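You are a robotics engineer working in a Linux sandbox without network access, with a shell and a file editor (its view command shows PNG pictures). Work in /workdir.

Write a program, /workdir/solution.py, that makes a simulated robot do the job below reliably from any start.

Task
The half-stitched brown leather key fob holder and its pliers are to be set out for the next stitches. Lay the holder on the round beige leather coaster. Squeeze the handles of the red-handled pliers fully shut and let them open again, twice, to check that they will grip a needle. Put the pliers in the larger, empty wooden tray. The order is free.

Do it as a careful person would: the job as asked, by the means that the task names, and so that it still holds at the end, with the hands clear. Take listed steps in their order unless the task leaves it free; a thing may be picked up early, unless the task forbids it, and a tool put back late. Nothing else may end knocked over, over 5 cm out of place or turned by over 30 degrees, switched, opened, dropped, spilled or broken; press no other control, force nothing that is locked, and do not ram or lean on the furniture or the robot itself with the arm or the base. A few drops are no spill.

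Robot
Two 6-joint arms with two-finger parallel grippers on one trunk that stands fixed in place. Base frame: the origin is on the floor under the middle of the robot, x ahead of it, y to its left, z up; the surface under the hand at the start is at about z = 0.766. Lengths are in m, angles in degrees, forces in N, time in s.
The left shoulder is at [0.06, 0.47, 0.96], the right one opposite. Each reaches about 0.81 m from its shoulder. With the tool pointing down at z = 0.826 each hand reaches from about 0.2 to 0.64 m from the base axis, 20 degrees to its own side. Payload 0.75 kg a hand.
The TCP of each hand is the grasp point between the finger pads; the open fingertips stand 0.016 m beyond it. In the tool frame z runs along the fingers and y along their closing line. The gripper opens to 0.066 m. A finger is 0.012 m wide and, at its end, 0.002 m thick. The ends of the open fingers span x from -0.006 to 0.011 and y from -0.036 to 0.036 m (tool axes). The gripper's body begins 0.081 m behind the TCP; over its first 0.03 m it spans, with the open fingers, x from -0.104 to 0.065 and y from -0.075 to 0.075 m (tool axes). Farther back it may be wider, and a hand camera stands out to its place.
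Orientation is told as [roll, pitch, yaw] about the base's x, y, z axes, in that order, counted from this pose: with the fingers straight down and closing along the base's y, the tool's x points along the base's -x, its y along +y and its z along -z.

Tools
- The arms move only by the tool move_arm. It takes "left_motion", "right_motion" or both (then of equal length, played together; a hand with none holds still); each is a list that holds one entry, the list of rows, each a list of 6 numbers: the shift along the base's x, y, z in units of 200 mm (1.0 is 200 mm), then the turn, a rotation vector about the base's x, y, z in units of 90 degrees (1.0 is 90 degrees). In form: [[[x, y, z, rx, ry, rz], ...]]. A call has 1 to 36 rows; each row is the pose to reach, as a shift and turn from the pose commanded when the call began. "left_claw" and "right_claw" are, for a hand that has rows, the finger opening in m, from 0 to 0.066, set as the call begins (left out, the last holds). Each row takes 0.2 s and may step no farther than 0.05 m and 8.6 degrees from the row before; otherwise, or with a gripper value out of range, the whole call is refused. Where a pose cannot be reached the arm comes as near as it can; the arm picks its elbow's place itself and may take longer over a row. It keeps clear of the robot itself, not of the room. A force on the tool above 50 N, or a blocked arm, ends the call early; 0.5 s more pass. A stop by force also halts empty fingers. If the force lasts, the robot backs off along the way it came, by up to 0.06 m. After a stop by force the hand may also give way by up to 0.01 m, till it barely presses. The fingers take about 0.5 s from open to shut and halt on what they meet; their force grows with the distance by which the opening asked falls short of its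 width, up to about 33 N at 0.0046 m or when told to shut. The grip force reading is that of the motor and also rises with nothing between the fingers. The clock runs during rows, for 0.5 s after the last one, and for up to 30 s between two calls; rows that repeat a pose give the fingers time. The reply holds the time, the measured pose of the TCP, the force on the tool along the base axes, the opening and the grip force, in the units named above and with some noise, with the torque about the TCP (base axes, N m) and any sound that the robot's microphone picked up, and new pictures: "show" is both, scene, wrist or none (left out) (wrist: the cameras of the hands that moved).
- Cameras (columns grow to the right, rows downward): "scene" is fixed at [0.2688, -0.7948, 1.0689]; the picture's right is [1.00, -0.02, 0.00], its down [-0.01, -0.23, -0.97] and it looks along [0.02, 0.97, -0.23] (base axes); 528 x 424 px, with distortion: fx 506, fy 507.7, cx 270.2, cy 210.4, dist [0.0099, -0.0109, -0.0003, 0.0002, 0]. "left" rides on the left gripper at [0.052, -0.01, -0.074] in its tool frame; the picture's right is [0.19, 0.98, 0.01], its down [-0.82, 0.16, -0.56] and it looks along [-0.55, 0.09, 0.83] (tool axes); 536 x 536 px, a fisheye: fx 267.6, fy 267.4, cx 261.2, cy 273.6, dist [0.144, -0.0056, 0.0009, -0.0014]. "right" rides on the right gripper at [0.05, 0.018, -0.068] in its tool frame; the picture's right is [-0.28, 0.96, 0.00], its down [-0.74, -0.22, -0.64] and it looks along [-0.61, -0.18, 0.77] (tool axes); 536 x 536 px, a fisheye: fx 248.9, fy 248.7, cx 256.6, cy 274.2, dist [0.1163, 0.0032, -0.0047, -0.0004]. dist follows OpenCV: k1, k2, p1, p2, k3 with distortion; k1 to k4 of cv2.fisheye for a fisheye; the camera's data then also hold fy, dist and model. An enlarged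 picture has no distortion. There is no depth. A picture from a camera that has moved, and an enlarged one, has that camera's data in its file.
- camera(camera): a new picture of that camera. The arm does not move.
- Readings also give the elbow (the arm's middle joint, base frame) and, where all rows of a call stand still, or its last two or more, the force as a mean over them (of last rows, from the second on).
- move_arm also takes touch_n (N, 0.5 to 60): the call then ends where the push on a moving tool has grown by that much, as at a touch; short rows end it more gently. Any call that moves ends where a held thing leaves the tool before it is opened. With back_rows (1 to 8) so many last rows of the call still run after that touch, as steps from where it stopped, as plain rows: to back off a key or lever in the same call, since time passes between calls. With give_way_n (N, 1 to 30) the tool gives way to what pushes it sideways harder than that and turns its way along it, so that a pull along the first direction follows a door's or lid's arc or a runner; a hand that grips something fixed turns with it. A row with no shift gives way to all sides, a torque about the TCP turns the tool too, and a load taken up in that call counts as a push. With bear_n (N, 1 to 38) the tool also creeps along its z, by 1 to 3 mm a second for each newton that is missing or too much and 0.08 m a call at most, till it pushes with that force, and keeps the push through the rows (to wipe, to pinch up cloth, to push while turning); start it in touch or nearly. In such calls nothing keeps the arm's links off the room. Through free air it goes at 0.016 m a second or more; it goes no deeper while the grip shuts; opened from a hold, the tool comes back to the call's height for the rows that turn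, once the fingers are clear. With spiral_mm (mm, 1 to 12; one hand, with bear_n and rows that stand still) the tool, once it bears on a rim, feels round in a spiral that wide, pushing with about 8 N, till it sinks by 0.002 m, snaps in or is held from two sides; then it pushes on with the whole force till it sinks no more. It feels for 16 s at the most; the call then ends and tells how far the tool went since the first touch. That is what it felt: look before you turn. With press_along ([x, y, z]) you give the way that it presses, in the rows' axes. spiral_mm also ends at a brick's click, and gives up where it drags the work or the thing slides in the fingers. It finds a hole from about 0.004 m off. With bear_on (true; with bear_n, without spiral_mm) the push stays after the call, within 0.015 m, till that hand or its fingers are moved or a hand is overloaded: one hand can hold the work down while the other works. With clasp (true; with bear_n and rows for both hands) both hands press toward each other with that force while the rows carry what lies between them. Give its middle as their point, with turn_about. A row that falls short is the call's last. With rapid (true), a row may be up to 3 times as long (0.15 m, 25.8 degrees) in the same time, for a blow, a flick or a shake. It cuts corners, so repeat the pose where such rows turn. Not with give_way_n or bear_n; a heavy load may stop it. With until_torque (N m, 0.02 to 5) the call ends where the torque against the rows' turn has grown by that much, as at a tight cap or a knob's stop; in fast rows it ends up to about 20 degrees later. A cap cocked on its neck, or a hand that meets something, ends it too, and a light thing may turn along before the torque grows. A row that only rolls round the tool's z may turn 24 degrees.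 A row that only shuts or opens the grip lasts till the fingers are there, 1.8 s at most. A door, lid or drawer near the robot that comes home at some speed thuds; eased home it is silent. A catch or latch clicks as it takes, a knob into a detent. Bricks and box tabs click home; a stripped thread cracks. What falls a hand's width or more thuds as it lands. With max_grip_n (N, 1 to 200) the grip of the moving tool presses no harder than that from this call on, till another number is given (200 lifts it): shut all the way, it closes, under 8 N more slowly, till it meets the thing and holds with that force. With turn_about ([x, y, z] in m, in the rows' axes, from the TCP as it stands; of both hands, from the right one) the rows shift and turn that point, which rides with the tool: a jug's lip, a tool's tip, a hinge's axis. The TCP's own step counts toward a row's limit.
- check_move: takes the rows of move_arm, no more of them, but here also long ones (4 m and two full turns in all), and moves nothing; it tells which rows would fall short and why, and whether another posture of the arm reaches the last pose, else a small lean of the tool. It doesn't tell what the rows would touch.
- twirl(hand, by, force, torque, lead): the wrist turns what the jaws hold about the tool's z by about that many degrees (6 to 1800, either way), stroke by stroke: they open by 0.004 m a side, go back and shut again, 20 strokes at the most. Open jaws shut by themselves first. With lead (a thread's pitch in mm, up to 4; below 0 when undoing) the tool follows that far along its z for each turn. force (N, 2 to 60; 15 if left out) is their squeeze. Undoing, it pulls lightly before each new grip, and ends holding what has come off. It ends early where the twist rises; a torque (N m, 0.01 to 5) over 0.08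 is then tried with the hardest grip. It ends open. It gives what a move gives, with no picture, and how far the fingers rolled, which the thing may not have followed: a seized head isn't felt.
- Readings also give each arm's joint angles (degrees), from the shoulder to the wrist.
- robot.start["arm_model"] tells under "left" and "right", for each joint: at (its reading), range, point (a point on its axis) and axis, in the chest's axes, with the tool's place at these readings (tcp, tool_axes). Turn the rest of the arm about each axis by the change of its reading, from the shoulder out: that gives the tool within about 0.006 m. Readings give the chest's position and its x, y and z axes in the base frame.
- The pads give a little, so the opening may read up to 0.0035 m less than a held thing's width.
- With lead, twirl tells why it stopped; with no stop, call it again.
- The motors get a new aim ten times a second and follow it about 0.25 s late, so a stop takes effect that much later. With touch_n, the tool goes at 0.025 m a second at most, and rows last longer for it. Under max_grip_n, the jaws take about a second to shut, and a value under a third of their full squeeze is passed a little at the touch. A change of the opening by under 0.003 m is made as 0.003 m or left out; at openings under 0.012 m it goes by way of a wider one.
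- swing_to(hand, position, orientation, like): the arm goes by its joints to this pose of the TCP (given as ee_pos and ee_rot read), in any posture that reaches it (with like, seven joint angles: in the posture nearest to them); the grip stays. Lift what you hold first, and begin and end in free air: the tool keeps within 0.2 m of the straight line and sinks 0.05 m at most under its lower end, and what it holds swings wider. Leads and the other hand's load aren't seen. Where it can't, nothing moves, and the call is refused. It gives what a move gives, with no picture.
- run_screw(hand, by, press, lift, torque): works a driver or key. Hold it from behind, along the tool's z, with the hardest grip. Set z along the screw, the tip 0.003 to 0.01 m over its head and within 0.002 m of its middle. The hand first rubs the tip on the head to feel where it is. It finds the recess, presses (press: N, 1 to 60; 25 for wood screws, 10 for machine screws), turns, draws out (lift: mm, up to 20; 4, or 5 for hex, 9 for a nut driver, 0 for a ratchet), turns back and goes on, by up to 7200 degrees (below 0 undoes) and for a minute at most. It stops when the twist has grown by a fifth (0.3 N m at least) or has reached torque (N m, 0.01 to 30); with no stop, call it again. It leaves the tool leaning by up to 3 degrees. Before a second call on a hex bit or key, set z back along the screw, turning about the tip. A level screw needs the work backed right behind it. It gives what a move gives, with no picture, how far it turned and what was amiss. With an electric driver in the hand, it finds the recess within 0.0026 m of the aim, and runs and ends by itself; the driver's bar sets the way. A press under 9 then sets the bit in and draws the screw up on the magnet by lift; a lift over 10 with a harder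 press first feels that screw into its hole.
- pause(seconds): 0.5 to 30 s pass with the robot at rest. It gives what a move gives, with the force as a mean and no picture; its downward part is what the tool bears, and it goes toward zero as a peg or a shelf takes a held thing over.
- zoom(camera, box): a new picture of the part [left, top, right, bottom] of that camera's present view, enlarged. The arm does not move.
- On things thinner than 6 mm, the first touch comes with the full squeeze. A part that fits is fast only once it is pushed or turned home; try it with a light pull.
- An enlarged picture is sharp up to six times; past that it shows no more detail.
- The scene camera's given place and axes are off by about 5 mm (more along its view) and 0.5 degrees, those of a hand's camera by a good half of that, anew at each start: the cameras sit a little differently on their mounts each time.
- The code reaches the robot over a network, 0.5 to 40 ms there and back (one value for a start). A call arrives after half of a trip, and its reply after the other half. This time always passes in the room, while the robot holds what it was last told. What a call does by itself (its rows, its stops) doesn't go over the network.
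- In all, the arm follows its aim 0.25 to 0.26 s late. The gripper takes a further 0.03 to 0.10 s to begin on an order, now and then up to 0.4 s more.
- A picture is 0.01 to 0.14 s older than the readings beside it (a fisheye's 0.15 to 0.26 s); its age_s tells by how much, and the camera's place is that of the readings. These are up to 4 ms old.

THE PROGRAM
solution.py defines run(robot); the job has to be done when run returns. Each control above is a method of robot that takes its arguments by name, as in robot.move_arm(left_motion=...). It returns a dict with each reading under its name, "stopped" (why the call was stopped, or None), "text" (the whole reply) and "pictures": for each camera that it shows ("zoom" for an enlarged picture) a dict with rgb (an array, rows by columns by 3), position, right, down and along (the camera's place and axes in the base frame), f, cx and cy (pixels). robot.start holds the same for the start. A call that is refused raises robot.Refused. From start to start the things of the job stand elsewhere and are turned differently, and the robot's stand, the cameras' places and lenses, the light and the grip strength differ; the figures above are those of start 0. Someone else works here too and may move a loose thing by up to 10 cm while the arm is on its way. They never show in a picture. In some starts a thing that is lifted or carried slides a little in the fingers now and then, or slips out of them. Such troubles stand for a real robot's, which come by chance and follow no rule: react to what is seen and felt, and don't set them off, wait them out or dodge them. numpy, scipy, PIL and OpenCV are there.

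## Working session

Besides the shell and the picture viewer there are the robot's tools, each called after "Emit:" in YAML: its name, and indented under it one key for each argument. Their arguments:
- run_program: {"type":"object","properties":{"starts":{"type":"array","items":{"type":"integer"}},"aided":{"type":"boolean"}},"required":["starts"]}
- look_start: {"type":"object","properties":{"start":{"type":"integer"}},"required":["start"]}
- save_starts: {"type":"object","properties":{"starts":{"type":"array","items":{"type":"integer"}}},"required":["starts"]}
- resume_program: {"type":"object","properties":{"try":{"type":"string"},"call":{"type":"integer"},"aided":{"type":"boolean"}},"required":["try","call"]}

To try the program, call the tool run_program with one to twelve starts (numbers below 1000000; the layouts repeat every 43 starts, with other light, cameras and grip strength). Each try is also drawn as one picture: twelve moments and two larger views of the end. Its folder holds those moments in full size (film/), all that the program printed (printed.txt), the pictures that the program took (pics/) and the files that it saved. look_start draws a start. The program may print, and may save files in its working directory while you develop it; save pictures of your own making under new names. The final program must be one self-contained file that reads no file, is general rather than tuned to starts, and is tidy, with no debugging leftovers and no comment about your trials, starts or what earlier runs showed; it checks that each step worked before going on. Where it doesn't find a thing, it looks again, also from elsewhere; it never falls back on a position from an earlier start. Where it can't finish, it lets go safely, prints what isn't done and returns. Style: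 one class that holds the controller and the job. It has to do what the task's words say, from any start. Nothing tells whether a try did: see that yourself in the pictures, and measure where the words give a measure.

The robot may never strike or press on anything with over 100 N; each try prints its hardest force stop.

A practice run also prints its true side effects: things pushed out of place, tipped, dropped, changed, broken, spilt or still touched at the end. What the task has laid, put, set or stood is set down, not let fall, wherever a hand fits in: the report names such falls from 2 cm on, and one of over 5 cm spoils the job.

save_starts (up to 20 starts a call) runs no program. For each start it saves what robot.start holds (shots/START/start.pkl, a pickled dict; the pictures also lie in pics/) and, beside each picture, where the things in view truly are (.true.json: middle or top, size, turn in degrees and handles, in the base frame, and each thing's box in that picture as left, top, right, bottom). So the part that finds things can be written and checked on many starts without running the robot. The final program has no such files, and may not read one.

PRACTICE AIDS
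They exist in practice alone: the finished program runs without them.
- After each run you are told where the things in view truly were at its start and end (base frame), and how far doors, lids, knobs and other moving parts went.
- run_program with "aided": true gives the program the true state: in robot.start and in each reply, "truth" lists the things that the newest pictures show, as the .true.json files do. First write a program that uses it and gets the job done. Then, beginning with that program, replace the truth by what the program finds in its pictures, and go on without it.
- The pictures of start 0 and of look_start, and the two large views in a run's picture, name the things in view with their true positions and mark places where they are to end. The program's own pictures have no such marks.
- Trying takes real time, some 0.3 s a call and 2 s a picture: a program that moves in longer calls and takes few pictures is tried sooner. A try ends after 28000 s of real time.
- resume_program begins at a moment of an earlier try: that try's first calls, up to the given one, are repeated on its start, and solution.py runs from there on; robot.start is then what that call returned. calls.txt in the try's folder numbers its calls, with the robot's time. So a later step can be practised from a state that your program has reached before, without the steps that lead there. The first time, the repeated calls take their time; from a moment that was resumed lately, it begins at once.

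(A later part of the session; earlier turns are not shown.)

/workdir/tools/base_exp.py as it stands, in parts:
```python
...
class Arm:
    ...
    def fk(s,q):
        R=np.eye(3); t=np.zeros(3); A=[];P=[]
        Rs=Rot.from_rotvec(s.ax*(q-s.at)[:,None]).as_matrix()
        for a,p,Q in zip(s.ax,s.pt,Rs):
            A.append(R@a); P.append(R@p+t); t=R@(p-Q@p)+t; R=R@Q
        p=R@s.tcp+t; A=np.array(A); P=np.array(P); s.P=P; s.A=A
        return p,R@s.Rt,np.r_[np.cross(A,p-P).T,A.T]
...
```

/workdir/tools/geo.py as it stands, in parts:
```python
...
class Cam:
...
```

Emit:
run_program:
  starts: [1,7,10,14]
  aided: true

```text
start 1: the program ran to its end; ended at 77 s after 41 calls; force stops 0; side effects: none; picture: runs/003_start1/film.png
truly, at the start (base frame, m): leather key fob holder middle [0.724, 0.216, 0.867], turned -146.0 degrees; leather coaster blank middle [0.496, 0.415, 0.857], turned -78.0 degrees; pliers handle middle [0.362, 0.174, 0.86], turned to 11.0 degrees (shut 11.0, open 0.0); needle-nose pliers middle [0.373, 0.2, 0.86], turned 137.0 degrees; finished work tray middle [0.487, -0.095, 0.869], turned -66.0 degrees; spare harness needle middle [0.617, 0.259, 0.855], turned -109.0 degrees; thread burner button middle [0.683, -0.019, 0.874], slid to -0.0 (shut 0.0, open 0.002); thread burner middle [0.693, -0.009, 0.864], turned -132.0 degrees; waxed thread middle [0.653, 0.146, 0.857]; edge gum bottle middle [0.574, -0.364, 0.937], turned -58.0 degrees; lid middle [0.468, 0.642, 0.991], turned 104.0 degrees; car key fob unlock button middle [0.705, 0.213, 0.872], slid to -0.0 (shut 0.0, open 0.001); harness needle middle [0.695, 0.14, 0.856], turned 109.0 degrees; saddle tan dye bottle middle [0.468, 0.642, 0.925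], turned 104.0 degrees; opened needle packet middle [0.669, 0.457, 0.856], its own corners [[0.628, 0.49, 0.855], [0.64, 0.413, 0.855], [0.71, 0.424, 0.855], [0.698, 0.501, 0.855]], 100% lying open; bone folder middle [0.714, 0.375, 0.858], turned -23.0 degrees
truly, at the end (base frame, m): leather key fob holder middle [0.724, 0.216, 0.867], turned -146.0 degrees; leather coaster blank middle [0.496, 0.415, 0.857], turned -78.0 degrees; pliers handle middle [0.362, 0.174, 0.86], turned to 11.0 degrees (shut 11.0, open 0.0); needle-nose pliers middle [0.373, 0.2, 0.86], turned 137.0 degrees; finished work tray middle [0.487, -0.095, 0.869], turned -66.0 degrees; lid middle [0.574, -0.364, 1.014], turned -58.0 degrees; lid middle [0.468, 0.642, 0.991], turned 104.0 degrees; edge gum bottle middle [0.574, -0.364, 0.937], turned -58.0 degrees; saddle tan dye bottle middle [0.468, 0.642, 0.925], turned 104.0 degrees; spare harness needle middle [0.617, 0.259, 0.855], turned -109.0 degrees; clamp screw middle [0.678, 0.54, 0.946], turned to 0.0 degrees (shut 0.0, open 720.0); opened needle packet middle [0.669, 0.457, 0.856], its own corners [[0.628, 0.49, 0.855], [0.64, 0.413, 0.855], [0.71, 0.424, 0.855], [0.698, 0.501, 0.855]], 100% lying open
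truly, parts that move: pliers handle turns from 11 (shut) to 0 (open) degrees: 11 at the start, 11 to 11 on the way, 11 at the end; thread burner button slides from 0 (shut) to 2 (open) mm: -0 at the start, -0 to -0 on the way, -0 at the end; car key fob unlock button slides from 0 (shut) to 1 (open) mm: -0 at the start, -0 to -0 on the way, -0 at the end; clamp screw turns from 0 (shut) to 720 (open) degrees: 0 at the start, 0 to 0 on the way, 0 at the end; car key fob lock button slides from 0 (shut) to 1 (open) mm: -0 at the start, -0 to -0 on the way, -0 at the end
28] F [19.4, -23.9, 8.5] op 0.066 0.0 None
left t 38.8 cmd [0.4   0.2   1.075] err [  1.3  -4.8 -11. ] [ 0.45  1.47 -0.6 ] F [12.7, -12.8, 5.6] op 0.066 0.0 None
 t 40.6 cmd [0.3   0.4   1.075] err [ 5.2 -3.9 -1.7] [-0.3 -0.1 -0.4] F [11.9, -3.9, 5.8] op 0.066 0.1 None
right t 42.1 cmd [ 0.35  -0.3    1.075] err [-2.9 -1.8  7.7] [ 0.9 -0.2  0. ] F [-12.3, -7.5, -10.5] op 0.066 0.0 None
right t 43.9 cmd [ 0.5   -0.3    1.075] err [-0.9 -0.4  4.5] [ 0.8 -0.1  0. ] F [-23.4, -7.8, -14.2] op 0.066 0.0 None
skip [ 0.5   -0.15   1.075] 0.023521412237854228
right t 46.1 cmd [ 0.35  -0.15   1.075] err [ 2.9  2.5 -5.9] [-0.5  0.8  0.1] F [11.4, 10.5, 1.8] op 0.066 0.0 None
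skip [ 0.35  -0.     1.075] 0.03131145497847384
right t 48.3 cmd [ 0.45  -0.     1.075] err [-1.  -2.3  1.2] [0.31 0.91 0.28] F [-10.3, -11.8, -5.1] op 0.066 0.0 None
right t 49.6 cmd [ 0.45  -0.     0.995] err [ -0.7  -1.3 -17.8] [-1.    2.03  0.64] F [21.9, 26.6, 4.6] op 0.066 0.0 None
right t 51.2 cmd [ 0.55  -0.05   0.995] err [-4.1  0.2 -3.6] [-0.21  1.44  0.75] F [-15.9, -13.3, -4.3] op 0.066 0.0 None
right t 52.5 cmd [ 0.55  -0.05   0.935] err [-3.8  0.   6.9] [0.66 0.34 0.92] F [4.4, 4.4, 5.5] op 0.066 0.2 None
right t 54.3 cmd [ 0.45  -0.1    0.995] err [  1.5  -2.7 -19.4] [-1.    1.87  0.25] F [-2.1, -2.5, -9.5] op 0.066 0.1 None
right t 55.8 cmd [ 0.37  -0.05   0.995] err [-0.5 -4.2  4.2] [ 0.5 -0.4  0. ] F [-5.3, -8.2, -2.0] op 0.066 0.0 None
right t 57.2 cmd [ 0.37  -0.05   0.925] err [ 0.2 -3.3 10.4] [ 0.9  -0.7  -0.09] F [2.6, 3.0, 5.8] op 0.066 0.2 None
right t 59.4 cmd [ 0.37  -0.05   1.015] err [-1.1 -1.8  6. ] [-0.28 -0.85  0.1 ] F [-17.5, -25.3, -11.3] op 0.066 0.0 None
right t 61.5 cmd [ 0.37  -0.05   0.975] err [ 0.7 -1.4  4.4] [-1.6  -0.8  -0.09] F [7.4, 9.6, 7.1] op 0.066 0.1 None
right t 65.9 cmd [ 0.37  -0.05   0.995] err [-1.8 -1.1 -3. ] [-0.    1.41  0.09] F [-11.1, -14.2, -9.4] op 0.066 0.0 None
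right t 68.0 cmd [ 0.37  -0.05   0.975] err [-1.6 -0.2  5.6] [ 0.3  1.7 -0.2] F [6.6, 10.2, 7.6] op 0.066 0.2 None
right t 70.2 cmd [ 0.37  -0.05   1.015] err [-1.3 -0.9  5.6] [-0.77  2.19 -0.18] F [-19.1, -25.9, -12.2] op 0.066 0.0 None
right t 73.1 cmd [ 0.37  -0.1    1.055] err [ 2.3  4.2 -9.3] [-0.58  2.41  0.37] F [18.9, 22.9, 8.8] op 0.066 0.1 None
right t 75.3 cmd [ 0.4   -0.2    1.075] err [ 1.7  2.6 -1.6] [-0.23  1.6   1.14] F [12.6, 11.1, 6.5] op 0.066 0.1 None
 t 77.0 cmd [ 0.3   -0.4    1.075] err [3.6 1.2 6.9] [ 0.9 -0.1  0.1] F [12.8, 4.4, 5.4] op 0.066 0.0 None

start 7: the program ran to its end; ended at 82 s after 45 calls; force stops 0; side effects: none; picture: runs/003_start7/film.png
truly, at the start (base frame, m): leather key fob holder middle [0.512, 0.017, 0.757], turned -141.0 degrees; leather coaster blank middle [0.286, 0.127, 0.747], turned 77.0 degrees; pliers handle middle [0.238, -0.016, 0.75], turned to 11.0 degrees (shut 11.0, open 0.0); needle-nose pliers middle [0.214, -0.023, 0.75], turned -92.0 degrees; finished work tray middle [0.355, -0.173, 0.757], turned -81.0 degrees; clamp screw middle [0.446, 0.294, 0.825], turned to 0.0 degrees (shut 0.0, open 720.0); spare harness needle middle [0.37, 0.13, 0.746], turned -49.0 degrees; opened needle packet middle [0.445, 0.221, 0.746], its own corners [[0.406, 0.246, 0.746], [0.423, 0.18, 0.746], [0.483, 0.196, 0.746], [0.466, 0.261, 0.746]], 100% lying open; spare harness needle middle [0.409, 0.075, 0.746], turned -88.0 degrees; bone folder middle [0.49, 0.153, 0.749], turned -18.0 degrees; clamp jaw middle [0.438, 0.366, 0.827], slid to 0.0 (shut 0.0, open 0.008); car key fob unlock button middle [0.496, 0.012, 0.761], slid to -0.0 (shut 0.0, open 0.001); glue spatula middle [0.555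, 0.247, 0.749], turned -52.0 degrees; lid middle [0.668, 0.158, 0.851], turned -66.0 degrees; thread tail middle [0.518, -0.02, 0.746]; thread burner button middle [0.482, -0.207, 0.762], slid to -0.0 (shut 0.0, open 0.002)
truly, at the end (base frame, m): leather key fob holder middle [0.512, 0.017, 0.757], turned -141.0 degrees; leather coaster blank middle [0.286, 0.127, 0.747], turned 77.0 degrees; pliers handle middle [0.238, -0.016, 0.75], turned to 11.0 degrees (shut 11.0, open 0.0); needle-nose pliers middle [0.214, -0.023, 0.75], turned -92.0 degrees; finished work tray middle [0.355, -0.173, 0.757], turned -81.0 degrees; clamp jaw middle [0.438, 0.366, 0.827], slid to 0.0 (shut 0.0, open 0.008); clamp screw middle [0.446, 0.294, 0.825], turned to 0.0 degrees (shut 0.0, open 720.0); pen pot middle [0.404, -0.564, 0.795], turned -19.0 degrees; leather offcut middle [0.451, 0.438, 0.747], turned 4.0 degrees; opened needle packet middle [0.445, 0.221, 0.746], its own corners [[0.406, 0.246, 0.746], [0.423, 0.18, 0.746], [0.483, 0.196, 0.746], [0.466, 0.261, 0.746]], 100% lying open; thread burner button middle [0.482, -0.207, 0.762], slid to -0.0 (shut 0.0, open 0.002); leather wallet back middle [0.552, -0.494, 0.749], turned -80.0 degrees; granite slab middle [0.465, 0.629, 0.76], turned -83.0 degrees; thread spool middle [0.58, -0.309, 0.767], turned -73.0 degrees; thread burner middle [0.487, -0.195, 0.754], turned -114.0 degrees; spare harness needle middle [0.37, 0.13, 0.746], turned -49.0 degrees
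truly, parts that move: pliers handle turns from 11 (shut) to 0 (open) degrees: 11 at the start, 11 to 11 on the way, 11 at the end; clamp screw turns from 0 (shut) to 720 (open) degrees: 0 at the start, 0 to 0 on the way, 0 at the end; clamp jaw slides from 0 (shut) to 8 (open) mm: 0 at the start, 0 to 0 on the way, 0 at the end; car key fob unlock button slides from 0 (shut) to 1 (open) mm: -0 at the start, -0 to -0 on the way, -0 at the end; thread burner button slides from 0 (shut) to 2 (open) mm: -0 at the start, -0 to -0 on the way, -0 at the end; car key fob lock button slides from 0 (shut) to 1 (open) mm: -0 at the start, -0 to -0 on the way, -0 at the end; red key loop ring turns from -140 (shut) to 140 (open) degrees: -0 at the start, -0 to -0 on the way, -0 at the end
1.3  -0.89] F [11.4, -10.4, 0.8] op 0.066 0.0 None
 t 42.8 cmd [0.3 0.4 1. ] err [ 3.8 -3.5  3.2] [-0.4 -0.3 -0.3] F [10.7, -3.7, 2.6] op 0.066 0.0 None
right t 44.4 cmd [ 0.35  -0.3    0.966] err [-4.1 -2.7  2.8] [ 0.6  0.3 -0.2] F [-11.9, -8.4, -1.6] op 0.066 0.1 None
right t 46.1 cmd [ 0.5   -0.3    0.966] err [-3.2  0.7  2.4] [0.7 0.  0.1] F [-20.5, -6.4, -6.1] op 0.066 0.2 None
right t 47.8 cmd [ 0.5   -0.15   0.966] err [-0.8 -4.7  1.2] [0.5 0.  0.1] F [-26.0, -19.3, -8.1] op 0.066 0.1 None
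right t 49.5 cmd [ 0.35  -0.15   0.966] err [ 1.7 -4.3 -8.7] [-0.9   1.    0.11] F [15.5, 15.6, 2.1] op 0.066 0.0 None
right t 51.2 cmd [ 0.35  -0.     0.966] err [ 1.8 -5.3  1.4] [ 0.2 -0.2  0.1] F [-17.0, -28.6, -8.7] op 0.066 0.0 None
right t 53.4 cmd [ 0.45  -0.     0.966] err [ -2.3   0.6 -23.3] [-1.41  1.82  0.24] F [19.4, 26.3, 3.0] op 0.066 0.1 None
right t 54.7 cmd [ 0.45  -0.     0.886] err [-0.4 -0.5  5.4] [0.75 0.24 0.44] F [1.1, 2.2, 5.4] op 0.066 0.2 None
right t 56.2 cmd [ 0.55  -0.05   0.886] err [-1.1 -2.8 -1.1] [0.17 0.61 0.64] F [-9.2, -8.2, 2.5] op 0.066 0.0 None
right t 57.5 cmd [ 0.55  -0.05   0.826] err [ 0.3 -1.3  4.7] [0.65 0.21 0.56] F [2.8, 3.0, 5.9] op 0.066 0.1 None
right t 59.3 cmd [ 0.45  -0.1    0.886] err [ -0.5  -3.3 -16.6] [-0.7   1.34  0.07] F [17.0, 15.9, -4.2] op 0.066 0.1 None
right t 60.8 cmd [ 0.37  -0.05   0.886] err [-2.5 -4.3  2.7] [ 0.3 -0.2  0.2] F [-14.8, -19.9, -2.0] op 0.066 0.1 None
right t 62.1 cmd [ 0.37  -0.05   0.816] err [-1.3 -2.6  7.8] [ 0.7 -0.5  0.2] F [4.0, 4.1, 5.7] op 0.066 0.2 None
right t 64.2 cmd [ 0.37  -0.05   0.906] err [ -3.4  -5.9 -20.4] [-2.4   0.71  0.08] F [-1.3, -1.8, -7.9] op 0.066 0.0 None
right t 66.4 cmd [ 0.37  -0.05   0.866] err [ 0.4 -1.3  6.6] [-1.   -0.7   0.01] F [2.6, 4.3, 6.5] op 0.066 0.1 None
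right t 70.7 cmd [ 0.37  -0.05   0.886] err [ -4.7  -4.8 -15.8] [-1.06  1.77 -0.01] F [2.1, 3.0, -4.9] op 0.066 0.0 None
right t 72.8 cmd [ 0.37  -0.05   0.866] err [-2.7 -1.2  4.2] [ 0.2  1.5 -0.1] F [-3.6, -5.2, 4.6] op 0.066 0.1 None
right t 74.9 cmd [ 0.37  -0.05   0.906] err [ -2.8  -4.1 -12.7] [-2.04  2.62 -0.29] F [2.8, 4.3, -2.4] op 0.066 0.1 None
right t 77.9 cmd [ 0.37  -0.1    0.946] err [ -2.8   0.1 -12.8] [-0.9   2.25  0.38] F [13.1, 16.9, -0.1] op 0.066 0.0 None
right t 80.0 cmd [ 0.4   -0.2    0.966] err [-0.7  1.2 -5.9] [-0.4   1.73  0.79] F [13.3, 11.9, 1.1] op 0.066 0.1 None
 t 81.8 cmd [ 0.3 -0.4  1. ] err [3.4 2.3 4.1] [0.7 0.  0.3] F [14.0, 5.5, 2.7] op 0.066 0.0 None

start 10: the program ran to its end; ended at 73 s after 39 calls; force stops 0; side effects: none; picture: runs/003_start10/film.png
truly, at the start (base frame, m): leather key fob holder middle [0.646, -0.112, 0.879], turned -146.0 degrees; leather coaster blank middle [0.405, 0.064, 0.868], turned 31.0 degrees; pliers handle middle [0.384, -0.107, 0.871], turned to 11.0 degrees (shut 11.0, open 0.0); needle-nose pliers middle [0.358, -0.116, 0.871], turned -91.0 degrees; finished work tray middle [0.423, -0.384, 0.878], turned -87.0 degrees; clamp screw middle [0.6, 0.21, 0.957], turned to 0.0 degrees (shut 0.0, open 720.0); opened needle packet middle [0.591, 0.128, 0.867], its own corners [[0.55, 0.16, 0.866], [0.562, 0.084, 0.866], [0.632, 0.095, 0.866], [0.62, 0.171, 0.866]], 100% lying open; spare harness needle middle [0.589, -0.05, 0.867], turned -132.0 degrees; bone folder middle [0.636, 0.046, 0.869], turned -23.0 degrees; clamp jaw middle [0.598, 0.294, 0.959], slid to 0.0 (shut 0.0, open 0.009); lid middle [0.609, -0.531, 1.023], turned 69.0 degrees; thread burner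 middle [0.633, -0.349, 0.875], turned -35.0 degrees; lid middle [0.382, -0.673, 1.001], turned -91.0 degrees; waxed thread middle [0.628, -0.227, 0.87]; thread burner button middle [0.644, -0.357, 0.885], slid to -0.0 (shut 0.0, open 0.002)
truly, at the end (base frame, m): leather key fob holder middle [0.646, -0.112, 0.879], turned -146.0 degrees; leather coaster blank middle [0.405, 0.064, 0.868], turned 31.0 degrees; pliers handle middle [0.384, -0.107, 0.871], turned to 11.0 degrees (shut 11.0, open 0.0); needle-nose pliers middle [0.358, -0.116, 0.871], turned -91.0 degrees; finished work tray middle [0.423, -0.384, 0.878], turned -87.0 degrees; lid middle [0.382, -0.673, 1.001], turned -91.0 degrees; black dye bottle middle [0.382, -0.673, 0.936], turned -91.0 degrees; lid middle [0.609, -0.531, 1.023], turned 69.0 degrees; clamp jaw middle [0.598, 0.294, 0.959], slid to 0.0 (shut 0.0, open 0.009); edge gum bottle middle [0.609, -0.531, 0.947], turned 69.0 degrees; clamp screw middle [0.6, 0.21, 0.957], turned to 0.0 degrees (shut 0.0, open 720.0); thread burner middle [0.633, -0.349, 0.875], turned -35.0 degrees; thread burner button middle [0.644, -0.357, 0.885], slid to -0.0 (shut 0.0, open 0.002); leather offcut middle [0.64, 0.404, 0.868], turned 12.0 degrees; waxed thread middle [0.628, -0.227, 0.87]; leather offcut middle [0.678, 0.413, 0.868], turned -19.0 degrees
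truly, parts that move: pliers handle turns from 11 (shut) to 0 (open) degrees: 11 at the start, 11 to 11 on the way, 11 at the end; clamp screw turns from 0 (shut) to 720 (open) degrees: 0 at the start, 0 to 0 on the way, 0 at the end; clamp jaw slides from 0 (shut) to 9 (open) mm: 0 at the start, 0 to 0 on the way, 0 at the end; thread burner button slides from 0 (shut) to 2 (open) mm: -0 at the start, -0 to -0 on the way, -0 at the end; car key fob unlock button slides from 0 (shut) to 1 (open) mm: -0 at the start, -0 to -0 on the way, -0 at the end; car key fob lock button slides from 0 (shut) to 1 (open) mm: -0 at the start, -0 to -0 on the way, -0 at the end
left t 34.5 cmd [0.37  0.1   1.066] err [  1.2  -2.3 -12.3] [ 1.02  2.43 -0.07] F [18.9, -20.8, 9.3] op 0.066 0.0 None
left t 36.7 cmd [0.4   0.2   1.086] err [ 1.1 -1.3 -5.4] [ 0.25  1.82 -0.89] F [12.0, -11.2, 5.6] op 0.066 0.1 None
 t 38.4 cmd [0.3   0.4   1.086] err [ 3.9 -2.8  5.3] [-0.8  0.2 -0.2] F [11.1, -3.8, 4.9] op 0.066 0.1 None
right t 39.9 cmd [ 0.35  -0.3    1.086] err [-1.2  0.1  0.6] [ 0.2  0.1 -0.1] F [-10.6, -7.0, -9.4] op 0.066 0.1 None
right t 41.7 cmd [ 0.5   -0.3    1.086] err [-3.4  1.3 -1.9] [ 0.1  0.2 -0.1] F [-21.4, -7.8, -13.3] op 0.066 0.0 None
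skip [ 0.5   -0.15   1.086] 0.028121975604425604
right t 43.8 cmd [ 0.35  -0.15   1.086] err [  2.1   0.7 -10.5] [-1.2   1.1  -0.09] F [12.9, 13.5, 6.9] op 0.066 0.0 None
skip [ 0.35  -0.     1.086] 0.03669209332333066
skip [ 0.45  -0.     1.086] 0.056936620452564514
right t 46.1 cmd [ 0.45  -0.     1.006] err [-2.3 -2.4 -5. ] [-0.31  0.65 -0.22] F [-14.9, -19.0, -5.7] op 0.066 0.1 None
right t 47.6 cmd [ 0.55  -0.05   1.006] err [-2.1 -0.5 -4.4] [0.22 0.4  0.09] F [1.0, 2.1, 5.9] op 0.066 0.1 None
right t 49.0 cmd [ 0.55  -0.05   0.946] err [-3.4 -1.4 -2.4] [0.35 0.36 0.24] F [0.0, 0.0, 4.8] op 0.066 0.1 None
right t 50.8 cmd [ 0.45  -0.1    1.006] err [  0.1  -1.6 -24.3] [-1.74  1.6   0.23] F [-1.3, -1.8, -8.7] op 0.066 0.1 None
right t 52.3 cmd [ 0.37  -0.05   1.006] err [-0.4 -4.5 -2.4] [-0.4 -0.2  0.1] F [-14.6, -21.5, -9.6] op 0.066 0.0 None
right t 53.6 cmd [ 0.37  -0.05   0.936] err [ 0.7 -2.8  1.8] [ 0.  -0.4  0.3] F [2.9, 4.3, 5.4] op 0.066 0.1 None
right t 55.8 cmd [ 0.37  -0.05   1.026] err [-0.9 -4.1 -3.1] [-0.71 -0.42  0.1 ] F [-15.7, -21.4, -10.8] op 0.066 0.0 None
right t 57.9 cmd [ 0.37  -0.05   0.986] err [-0.7 -2.1 -5.4] [-1.7  0.2 -0.1] F [8.2, 10.4, 6.4] op 0.066 0.0 None
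right t 62.2 cmd [ 0.37  -0.05   1.006] err [ -2.6  -1.1 -13.2] [-0.78  1.06 -0.  ] F [-9.1, -10.8, -8.2] op 0.066 0.0 None
right t 64.4 cmd [ 0.37  -0.05   0.986] err [-1.4 -0.1 -4.2] [-0.5  1.1 -0.1] F [6.7, 9.3, 6.1] op 0.066 0.1 None
right t 66.5 cmd [ 0.37  -0.05   1.026] err [-1.1 -1.5 -3.2] [-0.78  1.34 -0.09] F [-17.3, -22.6, -10.9] op 0.066 0.1 None
right t 69.5 cmd [ 0.37  -0.1    1.066] err [  0.7   3.3 -16.4] [-1.01  1.85  0.28] F [16.5, 19.6, 6.8] op 0.066 0.1 None
right t 71.6 cmd [ 0.4   -0.2    1.086] err [ -0.5   2.8 -10.1] [-0.7   1.56  0.4 ] F [11.4, 10.4, 6.1] op 0.066 0.0 None
 t 73.3 cmd [ 0.3   -0.4    1.086] err [2.7 1.5 0.1] [0.2 0.  0.1] F [9.8, 3.6, 4.9] op 0.066 0.1 None

start 14: the program ran to its end; ended at 83 s after 45 calls; force stops 0; side effects: none; picture: runs/003_start14/film.png
truly, at the start (base frame, m): leather key fob holder middle [0.592, 0.073, 0.768], turned -140.0 degrees; leather coaster blank middle [0.421, 0.145, 0.758], turned 124.0 degrees; pliers handle middle [0.313, 0.062, 0.761], turned to 11.0 degrees (shut 11.0, open 0.0); needle-nose pliers middle [0.3, 0.042, 0.761], turned -53.0 degrees; finished work tray middle [0.399, -0.237, 0.769], turned 2.0 degrees; thread burner middle [0.557, -0.196, 0.765], turned -60.0 degrees; thread burner button middle [0.563, -0.207, 0.773], slid to -0.0 (shut 0.0, open 0.002); clamp screw middle [0.524, 0.353, 0.837], turned to 0.0 degrees (shut 0.0, open 720.0); lid middle [0.589, -0.33, 0.897], turned -133.0 degrees; opened needle packet middle [0.523, 0.279, 0.757], its own corners [[0.484, 0.304, 0.757], [0.502, 0.238, 0.757], [0.562, 0.254, 0.757], [0.545, 0.32, 0.757]], 100% lying open; bone folder middle [0.57, 0.211, 0.759], turned -17.0 degrees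; edge gum bottle middle [0.589, -0.33, 0.829], turned -133.0 degrees; clamp jaw middle [0.515, 0.427, 0.839], slid to 0.0 (shut 0.0, open 0.008); waxed thread middle [0.62, 0.009, 0.76]; waxed thread middle [0.629, 0.112, 0.76]; lid middle [0.53, -0.442, 0.876], turned 161.0 degrees
truly, at the end (base frame, m): leather key fob holder middle [0.592, 0.073, 0.768], turned -140.0 degrees; leather coaster blank middle [0.421, 0.145, 0.758], turned 124.0 degrees; pliers handle middle [0.334, 0.012, 0.761], turned to 11.0 degrees (shut 11.0, open 0.0); needle-nose pliers middle [0.337, -0.013, 0.761], turned -12.0 degrees; finished work tray middle [0.399, -0.237, 0.769], turned 2.0 degrees; lid middle [0.53, -0.442, 0.876], turned 161.0 degrees; clamp jaw middle [0.515, 0.427, 0.839], slid to 0.0 (shut 0.0, open 0.008); clamp screw middle [0.524, 0.353, 0.837], turned to 0.0 degrees (shut 0.0, open 720.0); black dye bottle middle [0.53, -0.442, 0.819], turned 161.0 degrees; lid middle [0.589, -0.33, 0.897], turned -133.0 degrees; edge gum bottle middle [0.589, -0.33, 0.829], turned -133.0 degrees; opened needle packet middle [0.523, 0.279, 0.757], its own corners [[0.484, 0.304, 0.757], [0.502, 0.238, 0.757], [0.562, 0.254, 0.757], [0.545, 0.32, 0.757]], 100% lying open; leather offcut middle [0.55, 0.51, 0.758], turned -15.0 degrees; spare harness needle middle [0.495, 0.171, 0.757], turned -82.0 degrees; thread burner button middle [0.563, -0.207, 0.773], slid to -0.0 (shut 0.0, open 0.002); leather offcut middle [0.601, 0.515, 0.758], turned -51.0 degrees
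truly, parts that move: pliers handle turns from 11 (shut) to 0 (open) degrees: 11 at the start, 11 to 11 on the way, 11 at the end; thread burner button slides from 0 (shut) to 2 (open) mm: -0 at the start, -0 to -0 on the way, -0 at the end; clamp screw turns from 0 (shut) to 720 (open) degrees: 0 at the start, 0 to 0 on the way, 0 at the end; clamp jaw slides from 0 (shut) to 8 (open) mm: 0 at the start, 0 to 0 on the way, 0 at the end; car key fob unlock button slides from 0 (shut) to 1 (open) mm: -0 at the start, -0 to -0 on the way, -0 at the end; car key fob lock button slides from 0 (shut) to 1 (open) mm: -0 at the start, -0 to -0 on the way, -0 at the end
-0.85] F [11.9, -10.6, 1.4] op 0.066 0.1 None
 t 43.5 cmd [0.3 0.4 1. ] err [ 3.6 -1.7  2.2] [-0.6 -0.1 -0.3] F [11.9, -4.3, 3.4] op 0.066 0.1 None
right t 45.0 cmd [ 0.35  -0.3    0.977] err [-3.9 -2.4  7. ] [ 0.4  0.1 -0.1] F [-10.0, -7.3, -2.4] op 0.066 0.1 None
right t 46.7 cmd [ 0.5   -0.3    0.977] err [-4.5  1.   0.7] [ 0.4 -0.1  0. ] F [-16.7, -6.1, -4.9] op 0.066 0.0 None
right t 48.5 cmd [ 0.5   -0.15   0.977] err [-1.2 -0.9  0.2] [0.3 0.  0. ] F [-17.8, -13.3, -4.5] op 0.066 0.2 None
right t 50.2 cmd [ 0.35  -0.15   0.977] err [-2.6 -1.7 -9.5] [-0.8   0.9   0.01] F [13.0, 13.1, 2.0] op 0.066 0.2 None
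right t 51.9 cmd [ 0.35  -0.     0.977] err [-1.3 -2.4  2.6] [ 0.3 -0.2  0.1] F [-15.1, -26.3, -8.7] op 0.066 0.1 None
right t 54.1 cmd [ 0.45  -0.     0.977] err [ -1.3   0.1 -23.9] [-1.47  1.9   0.14] F [15.3, 21.4, 2.2] op 0.066 0.0 None
right t 55.4 cmd [ 0.45  -0.     0.897] err [-2.6 -3.8  1. ] [0.36 0.56 0.39] F [3.4, 4.5, 4.8] op 0.066 0.0 None
right t 57.0 cmd [ 0.55  -0.05   0.897] err [-3.8 -5.  -3.3] [0.09 1.16 0.51] F [-15.8, -12.5, 1.5] op 0.066 0.0 None
right t 58.3 cmd [ 0.55  -0.05   0.837] err [-0.1 -1.9  1.8] [0.49 0.59 0.51] F [3.9, 2.8, 5.5] op 0.066 0.1 None
right t 60.0 cmd [ 0.45  -0.1    0.897] err [  0.6  -2.7 -18.6] [-0.95  1.46  0.04] F [7.9, 6.8, -4.6] op 0.066 0.1 None
right t 61.6 cmd [ 0.37  -0.05   0.897] err [-1.4 -3.7  2.8] [ 0.2 -0.3  0.1] F [-11.9, -17.0, -1.2] op 0.066 0.1 None
right t 62.9 cmd [ 0.37  -0.05   0.827] err [-1.  -0.9  5.7] [ 0.4 -0.5  0.1] F [2.4, 1.6, 5.1] op 0.066 0.0 None
right t 65.1 cmd [ 0.37  -0.05   0.917] err [ -1.5  -4.  -20.2] [-2.41  0.98  0.28] F [-0.3, -0.9, -8.0] op 0.066 0.0 None
right t 67.2 cmd [ 0.37  -0.05   0.877] err [ 0.1 -1.3  5.6] [-1.3  -0.7   0.01] F [1.6, 3.0, 5.8] op 0.066 0.2 None
right t 71.5 cmd [ 0.37  -0.05   0.897] err [ -3.2  -2.3 -13.1] [-0.85  1.56 -0.21] F [4.0, 5.7, -2.7] op 0.066 0.0 None
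right t 73.7 cmd [ 0.37  -0.05   0.877] err [ 0.1 -0.2  4.1] [ 0.2  1.3 -0.3] F [0.2, 1.4, 4.5] op 0.066 0.1 None
right t 75.8 cmd [ 0.37  -0.05   0.917] err [ -1.6  -4.2 -13.1] [-2.25  2.84 -0.49] F [-3.8, -6.2, -6.4] op 0.066 0.0 None
right t 78.8 cmd [ 0.37  -0.1    0.957] err [  0.    0.7 -12.1] [-0.78  2.06  0.48] F [8.8, 11.3, -0.5] op 0.066 0.1 None
right t 80.9 cmd [ 0.4   -0.2    0.977] err [-0.8  2.6 -6.5] [-0.25  1.47  0.89] F [11.8, 10.8, 0.6] op 0.066 0.1 None
 t 82.6 cmd [ 0.3 -0.4  1. ] err [1.1 6.3 4.6] [ 0.6 -0.1  0.3] F [11.3, 4.7, 2.6] op 0.066 0.0 None
```

```bash
cd /workdir && cat > tools/ba.py <<'EOF'
import sys; sys.path.insert(0,'/workdir/tools')
from geo import *
import scipy.sparse as sp, scipy.sparse.linalg as spl
from base_exp import Arm
np.set_printoptions(suppress=True,linewidth=220,precision=2)
def rays(p,uv):
    u=(uv-[p['cx'],p['cy']])/[p['f'],p.get('fy',p['f'])]
    if p.get('model')=='fisheye':
        d=np.linalg.norm(u,axis=-1)+1e-12; T=np.linspace(0,1.7,2000); k=p['dist']
        th=np.interp(d,T*(1+k[0]*T**2+k[1]*T**4+k[2]*T**6+k[3]*T**8),T)
        return np.c_[u*(np.sin(th)/d)[:,None],np.cos(th)]
    v=np.c_[u,np.ones(len(u))]; return v/np.linalg.norm(v,axis=1)[:,None]
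def load(run,h):
    L=pickle.load(open(f'{run}/log.pkl','rb'))
    V=[r for n,k,r in L if h in r.get('pictures',{}) and h+'_ee_pos' in r]
    return L,V
def solve(run,h):
    L,V=load(run,h)
    G=np.array([cv2.cvtColor(v['pictures'][h]['rgb'],cv2.COLOR_RGB2GRAY) for v in V])
    mask=(np.percentile(G,80,axis=0)>75).astype(np.uint8); mask=cv2.erode(mask,np.ones((9,9),np.uint8))
    sift=cv2.SIFT_create(3000,contrastThreshold=0.008)
    F=[]
    for g,v in zip(G,V):
        k,d=sift.detectAndCompute(g,mask); d=np.sqrt(d/d.sum(1,keepdims=True))
        F.append((rays(v['pictures'][h],np.array([q.pt for q in k])),d))
    C=[Cam(v['pictures'][h]) for v in V]; n=len(V); M=[]
    bf=cv2.BFMatcher()
    for i in range(n):
        for j in range(i+1,n):
            if np.linalg.norm(C[i].t-C[j].t)<0.03: continue
            m=np.array([(a.queryIdx,a.trainIdx) for a,b in bf.knnMatch(F[i][1],F[j][1],k=2) if a.distance<0.75*b.distance])
            if len(m)<15: continue
            a=F[i][0][m[:,0]];b=F[j][0][m[:,1]]
            E,inl=cv2.findEssentialMat(a[:,:2]/a[:,2:],b[:,:2]/b[:,2:],np.eye(3),cv2.RANSAC,0.999,0.004)
            if inl is None or inl.sum()<15: continue
            k=inl.ravel()>0
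            for u,w in list(zip(a[k],b[k])): M.append((i,j,*u,*w))
    M=np.array(M); I=M[:,0].astype(int);J=M[:,1].astype(int)
    R=np.array([c.R for c in C]); T=np.array([c.t for c in C]); TCP=np.array([v[h+'_ee_pos'] for v in V])
    def geom(x):
        x=x.reshape(n,6); D=Rot.from_rotvec(x[:,:3]).as_matrix(); RR=D@R; TT=TCP+x[:,3:]+np.einsum('nij,nj->ni',D,T-TCP)
        return np.einsum('nij,nj->ni',RR[I],M[:,2:5]),np.einsum('nij,nj->ni',RR[J],M[:,5:8]),TT,RR
    def res(x):
        a,b,TT,_=geom(x); t=TT[J]-TT[I]
        na=np.cross(t,a);nb=np.cross(t,b)
        return (na*b).sum(1)/np.sqrt((na**2).sum(1)+(nb**2).sum(1))*260
    x=np.zeros(n*6); pr=np.tile([1/0.2]*3+[1/0.01]*3,n)
    for it in range(25):
        r=res(x); sc=max(0.5,20*0.6**it); w=1/np.sqrt(1+(r/sc)**2)/max(1,sc)
        Jm=np.array([(res(x+1e-6*e)-r)/1e-6 for e in np.eye(n*6)]).T*w[:,None]
        x-=np.linalg.solve(Jm.T@Jm+np.diag(pr**2),Jm.T@(r*w)+pr**2*x)
    r=res(x); a,b,TT,RR=geom(x); t=TT[J]-TT[I]; c=np.cross(a,b)
    s=(np.cross(t,b)*c).sum(1)/(c*c).sum(1); P=TT[I]+a*s[:,None]
    z=[q for q in L[0][2]['truth'] if q['name']=='leather key fob holder'][0]['foot_top_z'][0]
    k=(abs(r)<1)&(np.linalg.norm(c,axis=1)>0.15)&(abs(P[:,2]-z)<0.03)&(s<0.6)
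    pl=least_squares(lambda u:(P[k,2]-z-u[0]-u[1]*(P[k,0]-.45)-u[2]*P[k,1]),np.zeros(3),loss='cauchy',f_scale=0.001).x
    print(run,h,len(M),'med',np.median(abs(r)).round(2),'plane mm,deg',pl[0].round(4)*1000,np.degrees(pl[1:]),k.sum())
    X=x.reshape(n,6); arm=Arm(L[0][2],h); out=[]
    for i,v in enumerate(V):
        q=np.radians(np.array(v[h+'_joint angles'])[arm.I]); p,Rr,Jq=arm.fk(q)
        out.append(dict(q=q,w=X[i,:3],d=X[i,3:],J=Jq,n=((I==i)|(J==i)).sum(),R=RR[i],t=TT[i],Rt=Rr,p=p,P=arm.P,A=arm.A,F=v[h+'_contact_force']))
        if len(sys.argv)>2: print(i,out[-1]['n'],TCP[i],np.degrees(q).round(0),'w',np.degrees(X[i,:3]),'tool',np.degrees(Rr.T@X[i,:3]),'d',X[i,3:]*1000,'dq',np.degrees(np.linalg.solve(Jq,np.r_[X[i,3:],X[i,:3]])).round(1))
    pickle.dump((out,pl),open(f'{run}/ba_{h}.pkl','wb'))
if __name__=='__main__':
    for h in('left','right'): solve(sys.argv[1],h)
EOF
time python3 tools/ba.py runs/003_start7 v
```

```text
runs/003_start7 left 7066 med 0.21 plane mm,deg 4.2 [ 1.83 -0.51] 2796
0 1028 [0.39 0.16 0.98] [44. 20. 80.  0. 82. 43.] w [0.45 1.43 0.37] tool [-0.45  1.43 -0.36] d [-1.58  1.16  0.68] dq [-0.3  0.5 -0.9  0.7  1.7  0. ]
1 356 [0.35 0.3  0.97] [ 30.  -2. 110.   0.  72.  30.] w [-0.27  1.7   0.46] tool [ 0.27  1.69 -0.47] d [-1.34  0.47 -0.74] dq [-0.6  0.6 -0.6  1.1  1.3 -0.5]
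2 279 [0.5  0.3  0.97] [21. 23. 76.  0. 81. 21.] w [-0.58  1.57  0.38] tool [ 0.58  1.57 -0.39] d [-2.1  -2.36  1.05] dq [-0.1  0.6 -1.2  1.1  1.8  0.1]
3 650 [0.5  0.15 0.97] [36. 41. 45.  0. 94. 36.] w [0.15 1.54 0.22] tool [-0.15  1.54 -0.22] d [-2.27 -0.64  2.47] dq [-0.1  1.1 -2.5  0.8  2.7  0.2]
4 910 [0.35 0.15 0.96] [48. 17. 86.  0. 78. 48.] w [0.59 1.37 0.43] tool [-0.59  1.38 -0.42] d [-0.93  1.99  0.11] dq [-0.4  0.5 -0.7  0.6  1.6 -0.1]
5 857 [0.35 0.   0.97] [59. 44. 39. -0. 97. 59.] w [1.08 0.92 0.21] tool [-1.08  0.92 -0.21] d [-1.97  3.54 -0.63] dq [-0.1  0.3 -0.4  0.2  1.5  0.1]
6 936 [ 0.45 -0.    0.94] [52. 39. 56. -5. 63. 13.] w [0.67 1.47 0.45] tool [ 0.22  1.55 -0.59] d [ 0.44 -0.05 -0.24] dq [-0.2  1.3 -2.7  0.8  2.8 -0.1]
7 925 [ 0.45 -0.    0.89] [52. 40. 66. -6. 50. 14.] w [0.75 1.37 0.57] tool [ 0.02  1.52 -0.67] d [ 2.07 -0.83 -0.45] dq [-0.2  1.4 -2.8  0.8  2.9 -0.2]
8 832 [0.55 0.05 0.88] [42. 42. 66. -5. 37.  9.] w [0.26 1.68 0.56] tool [ 0.3   1.51 -0.91] d [ 2.11 -2.11 -1.01] dq [-0.1  1.4 -3.   1.2  3.  -0.3]
9 564 [0.55 0.05 0.83] [42. 47. 69. -6. 30. 11.] w [0.3  1.48 0.67] tool [ 0.11  1.38 -0.91] d [ 4.5  -2.81 -0.25] dq [-0.2  1.6 -3.6  1.3  3.3 -0.5]
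10 995 [0.45 0.1  0.87] [45. 36. 73. -4. 63. 26.] w [0.53 1.28 0.69] tool [-0.17  1.39 -0.66] d [ 0.81 -0.52 -0.24] dq [-0.2  1.1 -2.   0.6  2.3  0.1]
11 958 [0.37 0.05 0.89] [53. 37. 68. -0. 75. 54.] w [0.96 1.12 0.33] tool [-0.97  1.12 -0.32] d [-0.28  1.22  0.06] dq [-0.2  0.8 -1.5  0.3  2.1  0. ]
12 449 [0.37 0.05 0.82] [54. 42. 72. -0. 65. 54.] w [0.62 1.13 0.57] tool [-0.63  1.13 -0.56] d [1.56 1.04 0.35] dq [-0.4  0.8 -1.6  0.6  2.  -0.1]
13 460 [0.37 0.05 0.89] [54. 38. 65. -1. 79. 99.] w [0.78 0.92 0.53] tool [-1.21  0.12 -0.49] d [-1.72  1.69  0.31] dq [-0.1  0.4 -0.7  0.3  1.5  0.4]
14 261 [0.37 0.05 0.87] [ 54.  39.  66.  -1.  75. 144.] w [0.83 0.65 0.51] tool [-0.67 -0.83 -0.48] d [-2.25  0.81  0.26] dq [ 0.1  0.4 -0.7  0.1  1.4  0.6]
15 981 [0.37 0.05 0.87] [54. 39. 67.  1. 75.  8.] w [0.94 1.26 0.48] tool [ 0.24  1.56 -0.49] d [ 0.97 -0.03  0.48] dq [-0.3  1.2 -2.3  0.5  2.6  0.1]
16 445 [0.37 0.05 0.87] [ 53.  39.  68.   1.  74. -37.] w [1.08 1.25 0.39] tool [ 1.25  1.08 -0.42] d [ 0.84 -1.19  0.49] dq [-0.1  1.5 -2.8  0.4  2.9  0.2]
17 397 [0.37 0.05 0.89] [ 53.  39.  62.   1.  82. -82.] w [1.08 1.07 0.37] tool [ 1.52 -0.01 -0.38] d [-0.54 -1.43  0.65] dq [ 0.1  1.4 -2.6  0.2  2.7  0.4]
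18 987 [0.37 0.1  0.94] [ 50.  29.  73.   1.  80. -11.] w [0.89 1.36 0.35] tool [ 0.75  1.44 -0.37] d [-0.17 -0.13  0.27] dq [-0.2  1.1 -1.9  0.5  2.3  0.1]
19 862 [0.4  0.2  0.96] [ 41.   1. 113.  -7.  38.  14.] w [0.22 1.49 0.7 ] tool [ 0.16  1.39 -0.9 ] d [ 1.89  0.17 -3.63] dq [-0.4  1.  -1.   1.2  1.2 -0.4]
runs/003_start7 right 9439 med 0.16 plane mm,deg -4.3 [-0.15 -0.25] 4703
0 1133 [ 0.33 -0.13  1.04] [52. 16. 72. -0. 93. 52.] w [-0.45 -1.3  -0.27] tool [ 0.44 -1.29  0.29] d [ 2.87 -0.08  0.52] dq [ 0.3  0.  -0.1 -1.3 -0.3  0.5]
1 604 [ 0.35 -0.3   0.97] [ 30.  -2. 111.   1.  72.  30.] w [-1.32 -1.01  0.41] tool [ 1.32 -1.02 -0.42] d [ 0.36 -2.06  0.36] dq [ 0.7 -0.3  0.3 -1.7 -0.2  0.8]
2 369 [ 0.5  -0.3   0.97] [21. 23. 76.  1. 81. 21.] w [-1.69 -0.82  0.13] tool [ 1.69 -0.81 -0.14] d [-0.45 -3.1  -0.56] dq [ 0.5 -0.4  0.7 -1.9 -0.5  0.6]
3 961 [ 0.5  -0.15  0.97] [36. 40. 46.  0. 93. 35.] w [-1.17 -1.11 -0.32] tool [ 1.18 -1.12  0.31] d [ 1.15 -2.25 -1.46] dq [ 0.3 -0.4  1.  -1.6 -0.8  0.5]
4 1361 [ 0.35 -0.15  0.96] [47. 17. 87.  0. 77. 47.] w [-0.62 -1.24  0.28] tool [ 0.62 -1.24 -0.25] d [ 1.66 -0.45  0.35] dq [ 0.4 -0.1  0.1 -1.4 -0.4  0.5]
5 1332 [ 0.35 -0.01  0.97] [58. 43. 41. -0. 95. 58.] w [-0.17 -1.34 -0.4 ] tool [ 0.17 -1.34  0.4 ] d [1.84 0.34 0.04] dq [ 0.3 -0.3  0.5 -1.2 -0.8  0.6]
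6 1291 [0.45 0.   0.94] [52. 39. 56. -5. 62. 13.] w [-0.58 -1.29  0.16] tool [ 1.11 -0.61 -0.64] d [ 0.09 -0.13  1.08] dq [ 0.4 -0.3  0.5 -1.6 -0.5  0.5]
7 1234 [ 0.45 -0.    0.89] [52. 40. 66. -5. 49. 14.] w [-0.55 -1.28  0.48] tool [ 0.92 -0.61 -0.98] d [-1.77  0.4   1.12] dq [ 0.6 -0.5  0.8 -1.7 -0.7  0.7]
8 924 [ 0.55 -0.05  0.88] [41. 42. 66. -5. 37.  9.] w [-0.89 -1.33  0.57] tool [ 0.91 -0.56 -1.32] d [-3.36  0.57 -0.92] dq [ 0.6 -0.6  1.5 -2.3 -1.3  1.1]
9 550 [ 0.55 -0.05  0.83] [41. 47. 69. -6. 30. 10.] w [-0.74 -1.05  0.94] tool [ 0.45 -0.41 -1.47] d [-4.    0.25  0.08] dq [ 0.5 -0.7  1.5 -1.7 -1.1  0.5]
10 1237 [ 0.45 -0.1   0.87] [45. 36. 73. -4. 63. 26.] w [-0.75 -1.19  0.58] tool [ 1.01 -0.86 -0.74] d [-0.17 -0.51  0.27] dq [ 0.5 -0.3  0.6 -1.5 -0.6  0.4]
11 1373 [ 0.37 -0.05  0.89] [54. 36. 69.  0. 75. 53.] w [-0.39 -1.33  0.34] tool [ 0.39 -1.33 -0.35] d [ 0.87  0.19 -0.33] dq [ 0.4 -0.2  0.4 -1.3 -0.7  0.5]
12 641 [ 0.37 -0.05  0.82] [54. 41. 73.  0. 65. 53.] w [-0.2  -1.16  0.65] tool [ 0.2  -1.15 -0.67] d [-0.31 -0.05 -0.29] dq [ 0.4 -0.4  0.8 -1.2 -0.9  0.2]
13 739 [ 0.37 -0.06  0.89] [54. 38. 66. -1. 78. 99.] w [-0.19 -1.44  0.32] tool [-0.89 -1.16 -0.26] d [ 0.31  0.04 -0.11] dq [ 0.5 -0.5  0.9 -1.3 -1.1  0.5]
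14 493 [ 0.37 -0.05  0.87] [ 54.  39.  67.  -1.  74. 144.] w [-0.04 -1.73  0.45] tool [-1.74 -0.04 -0.42] d [-1.03  0.65 -0.11] dq [ 0.7 -0.8  1.4 -1.5 -1.6  0.7]
15 1180 [ 0.37 -0.05  0.87] [53. 39. 68.  1. 75.  8.] w [-0.67 -1.39  0.37] tool [ 1.47 -0.5  -0.33] d [ 1.31  1.03 -0.67] dq [ 0.5  0.2 -0.2 -1.6 -0.3  0.6]
16 743 [ 0.37 -0.05  0.87] [ 53.  39.  68.   1.  74. -37.] w [-0.85 -1.64  0.33] tool [ 1.64  0.85 -0.31] d [ 0.74  1.89 -0.26] dq [ 0.8  0.2 -0.4 -1.9 -0.2  1. ]
17 645 [ 0.37 -0.05  0.89] [ 53.  39.  63.   1.  81. -82.] w [-0.83 -1.99  0.22] tool [ 0.83  2.   -0.11] d [ 0.38  2.26 -0.42] dq [ 0.9  0.1 -0.1 -2.1 -0.5  1.1]
18 1138 [ 0.37 -0.1   0.93] [ 50.  28.  74.   1.  80. -11.] w [-0.9  -1.44  0.21] tool [ 1.7   0.07 -0.15] d [ 1.77  0.65 -0.43] dq [ 0.6  0.2 -0.2 -1.7 -0.2  0.7]
19 930 [ 0.4  -0.2   0.96] [ 40.   1. 113.  -7.  38.  14.] w [-0.87 -1.06  0.82] tool [ 0.74 -0.45 -1.34] d [-2.21  0.35  1.76] dq [ 0.8 -0.5  0.4 -1.9 -0.1  0.8]
real	0m39.226s
user	0m51.630s
sys	0m0.926s
```

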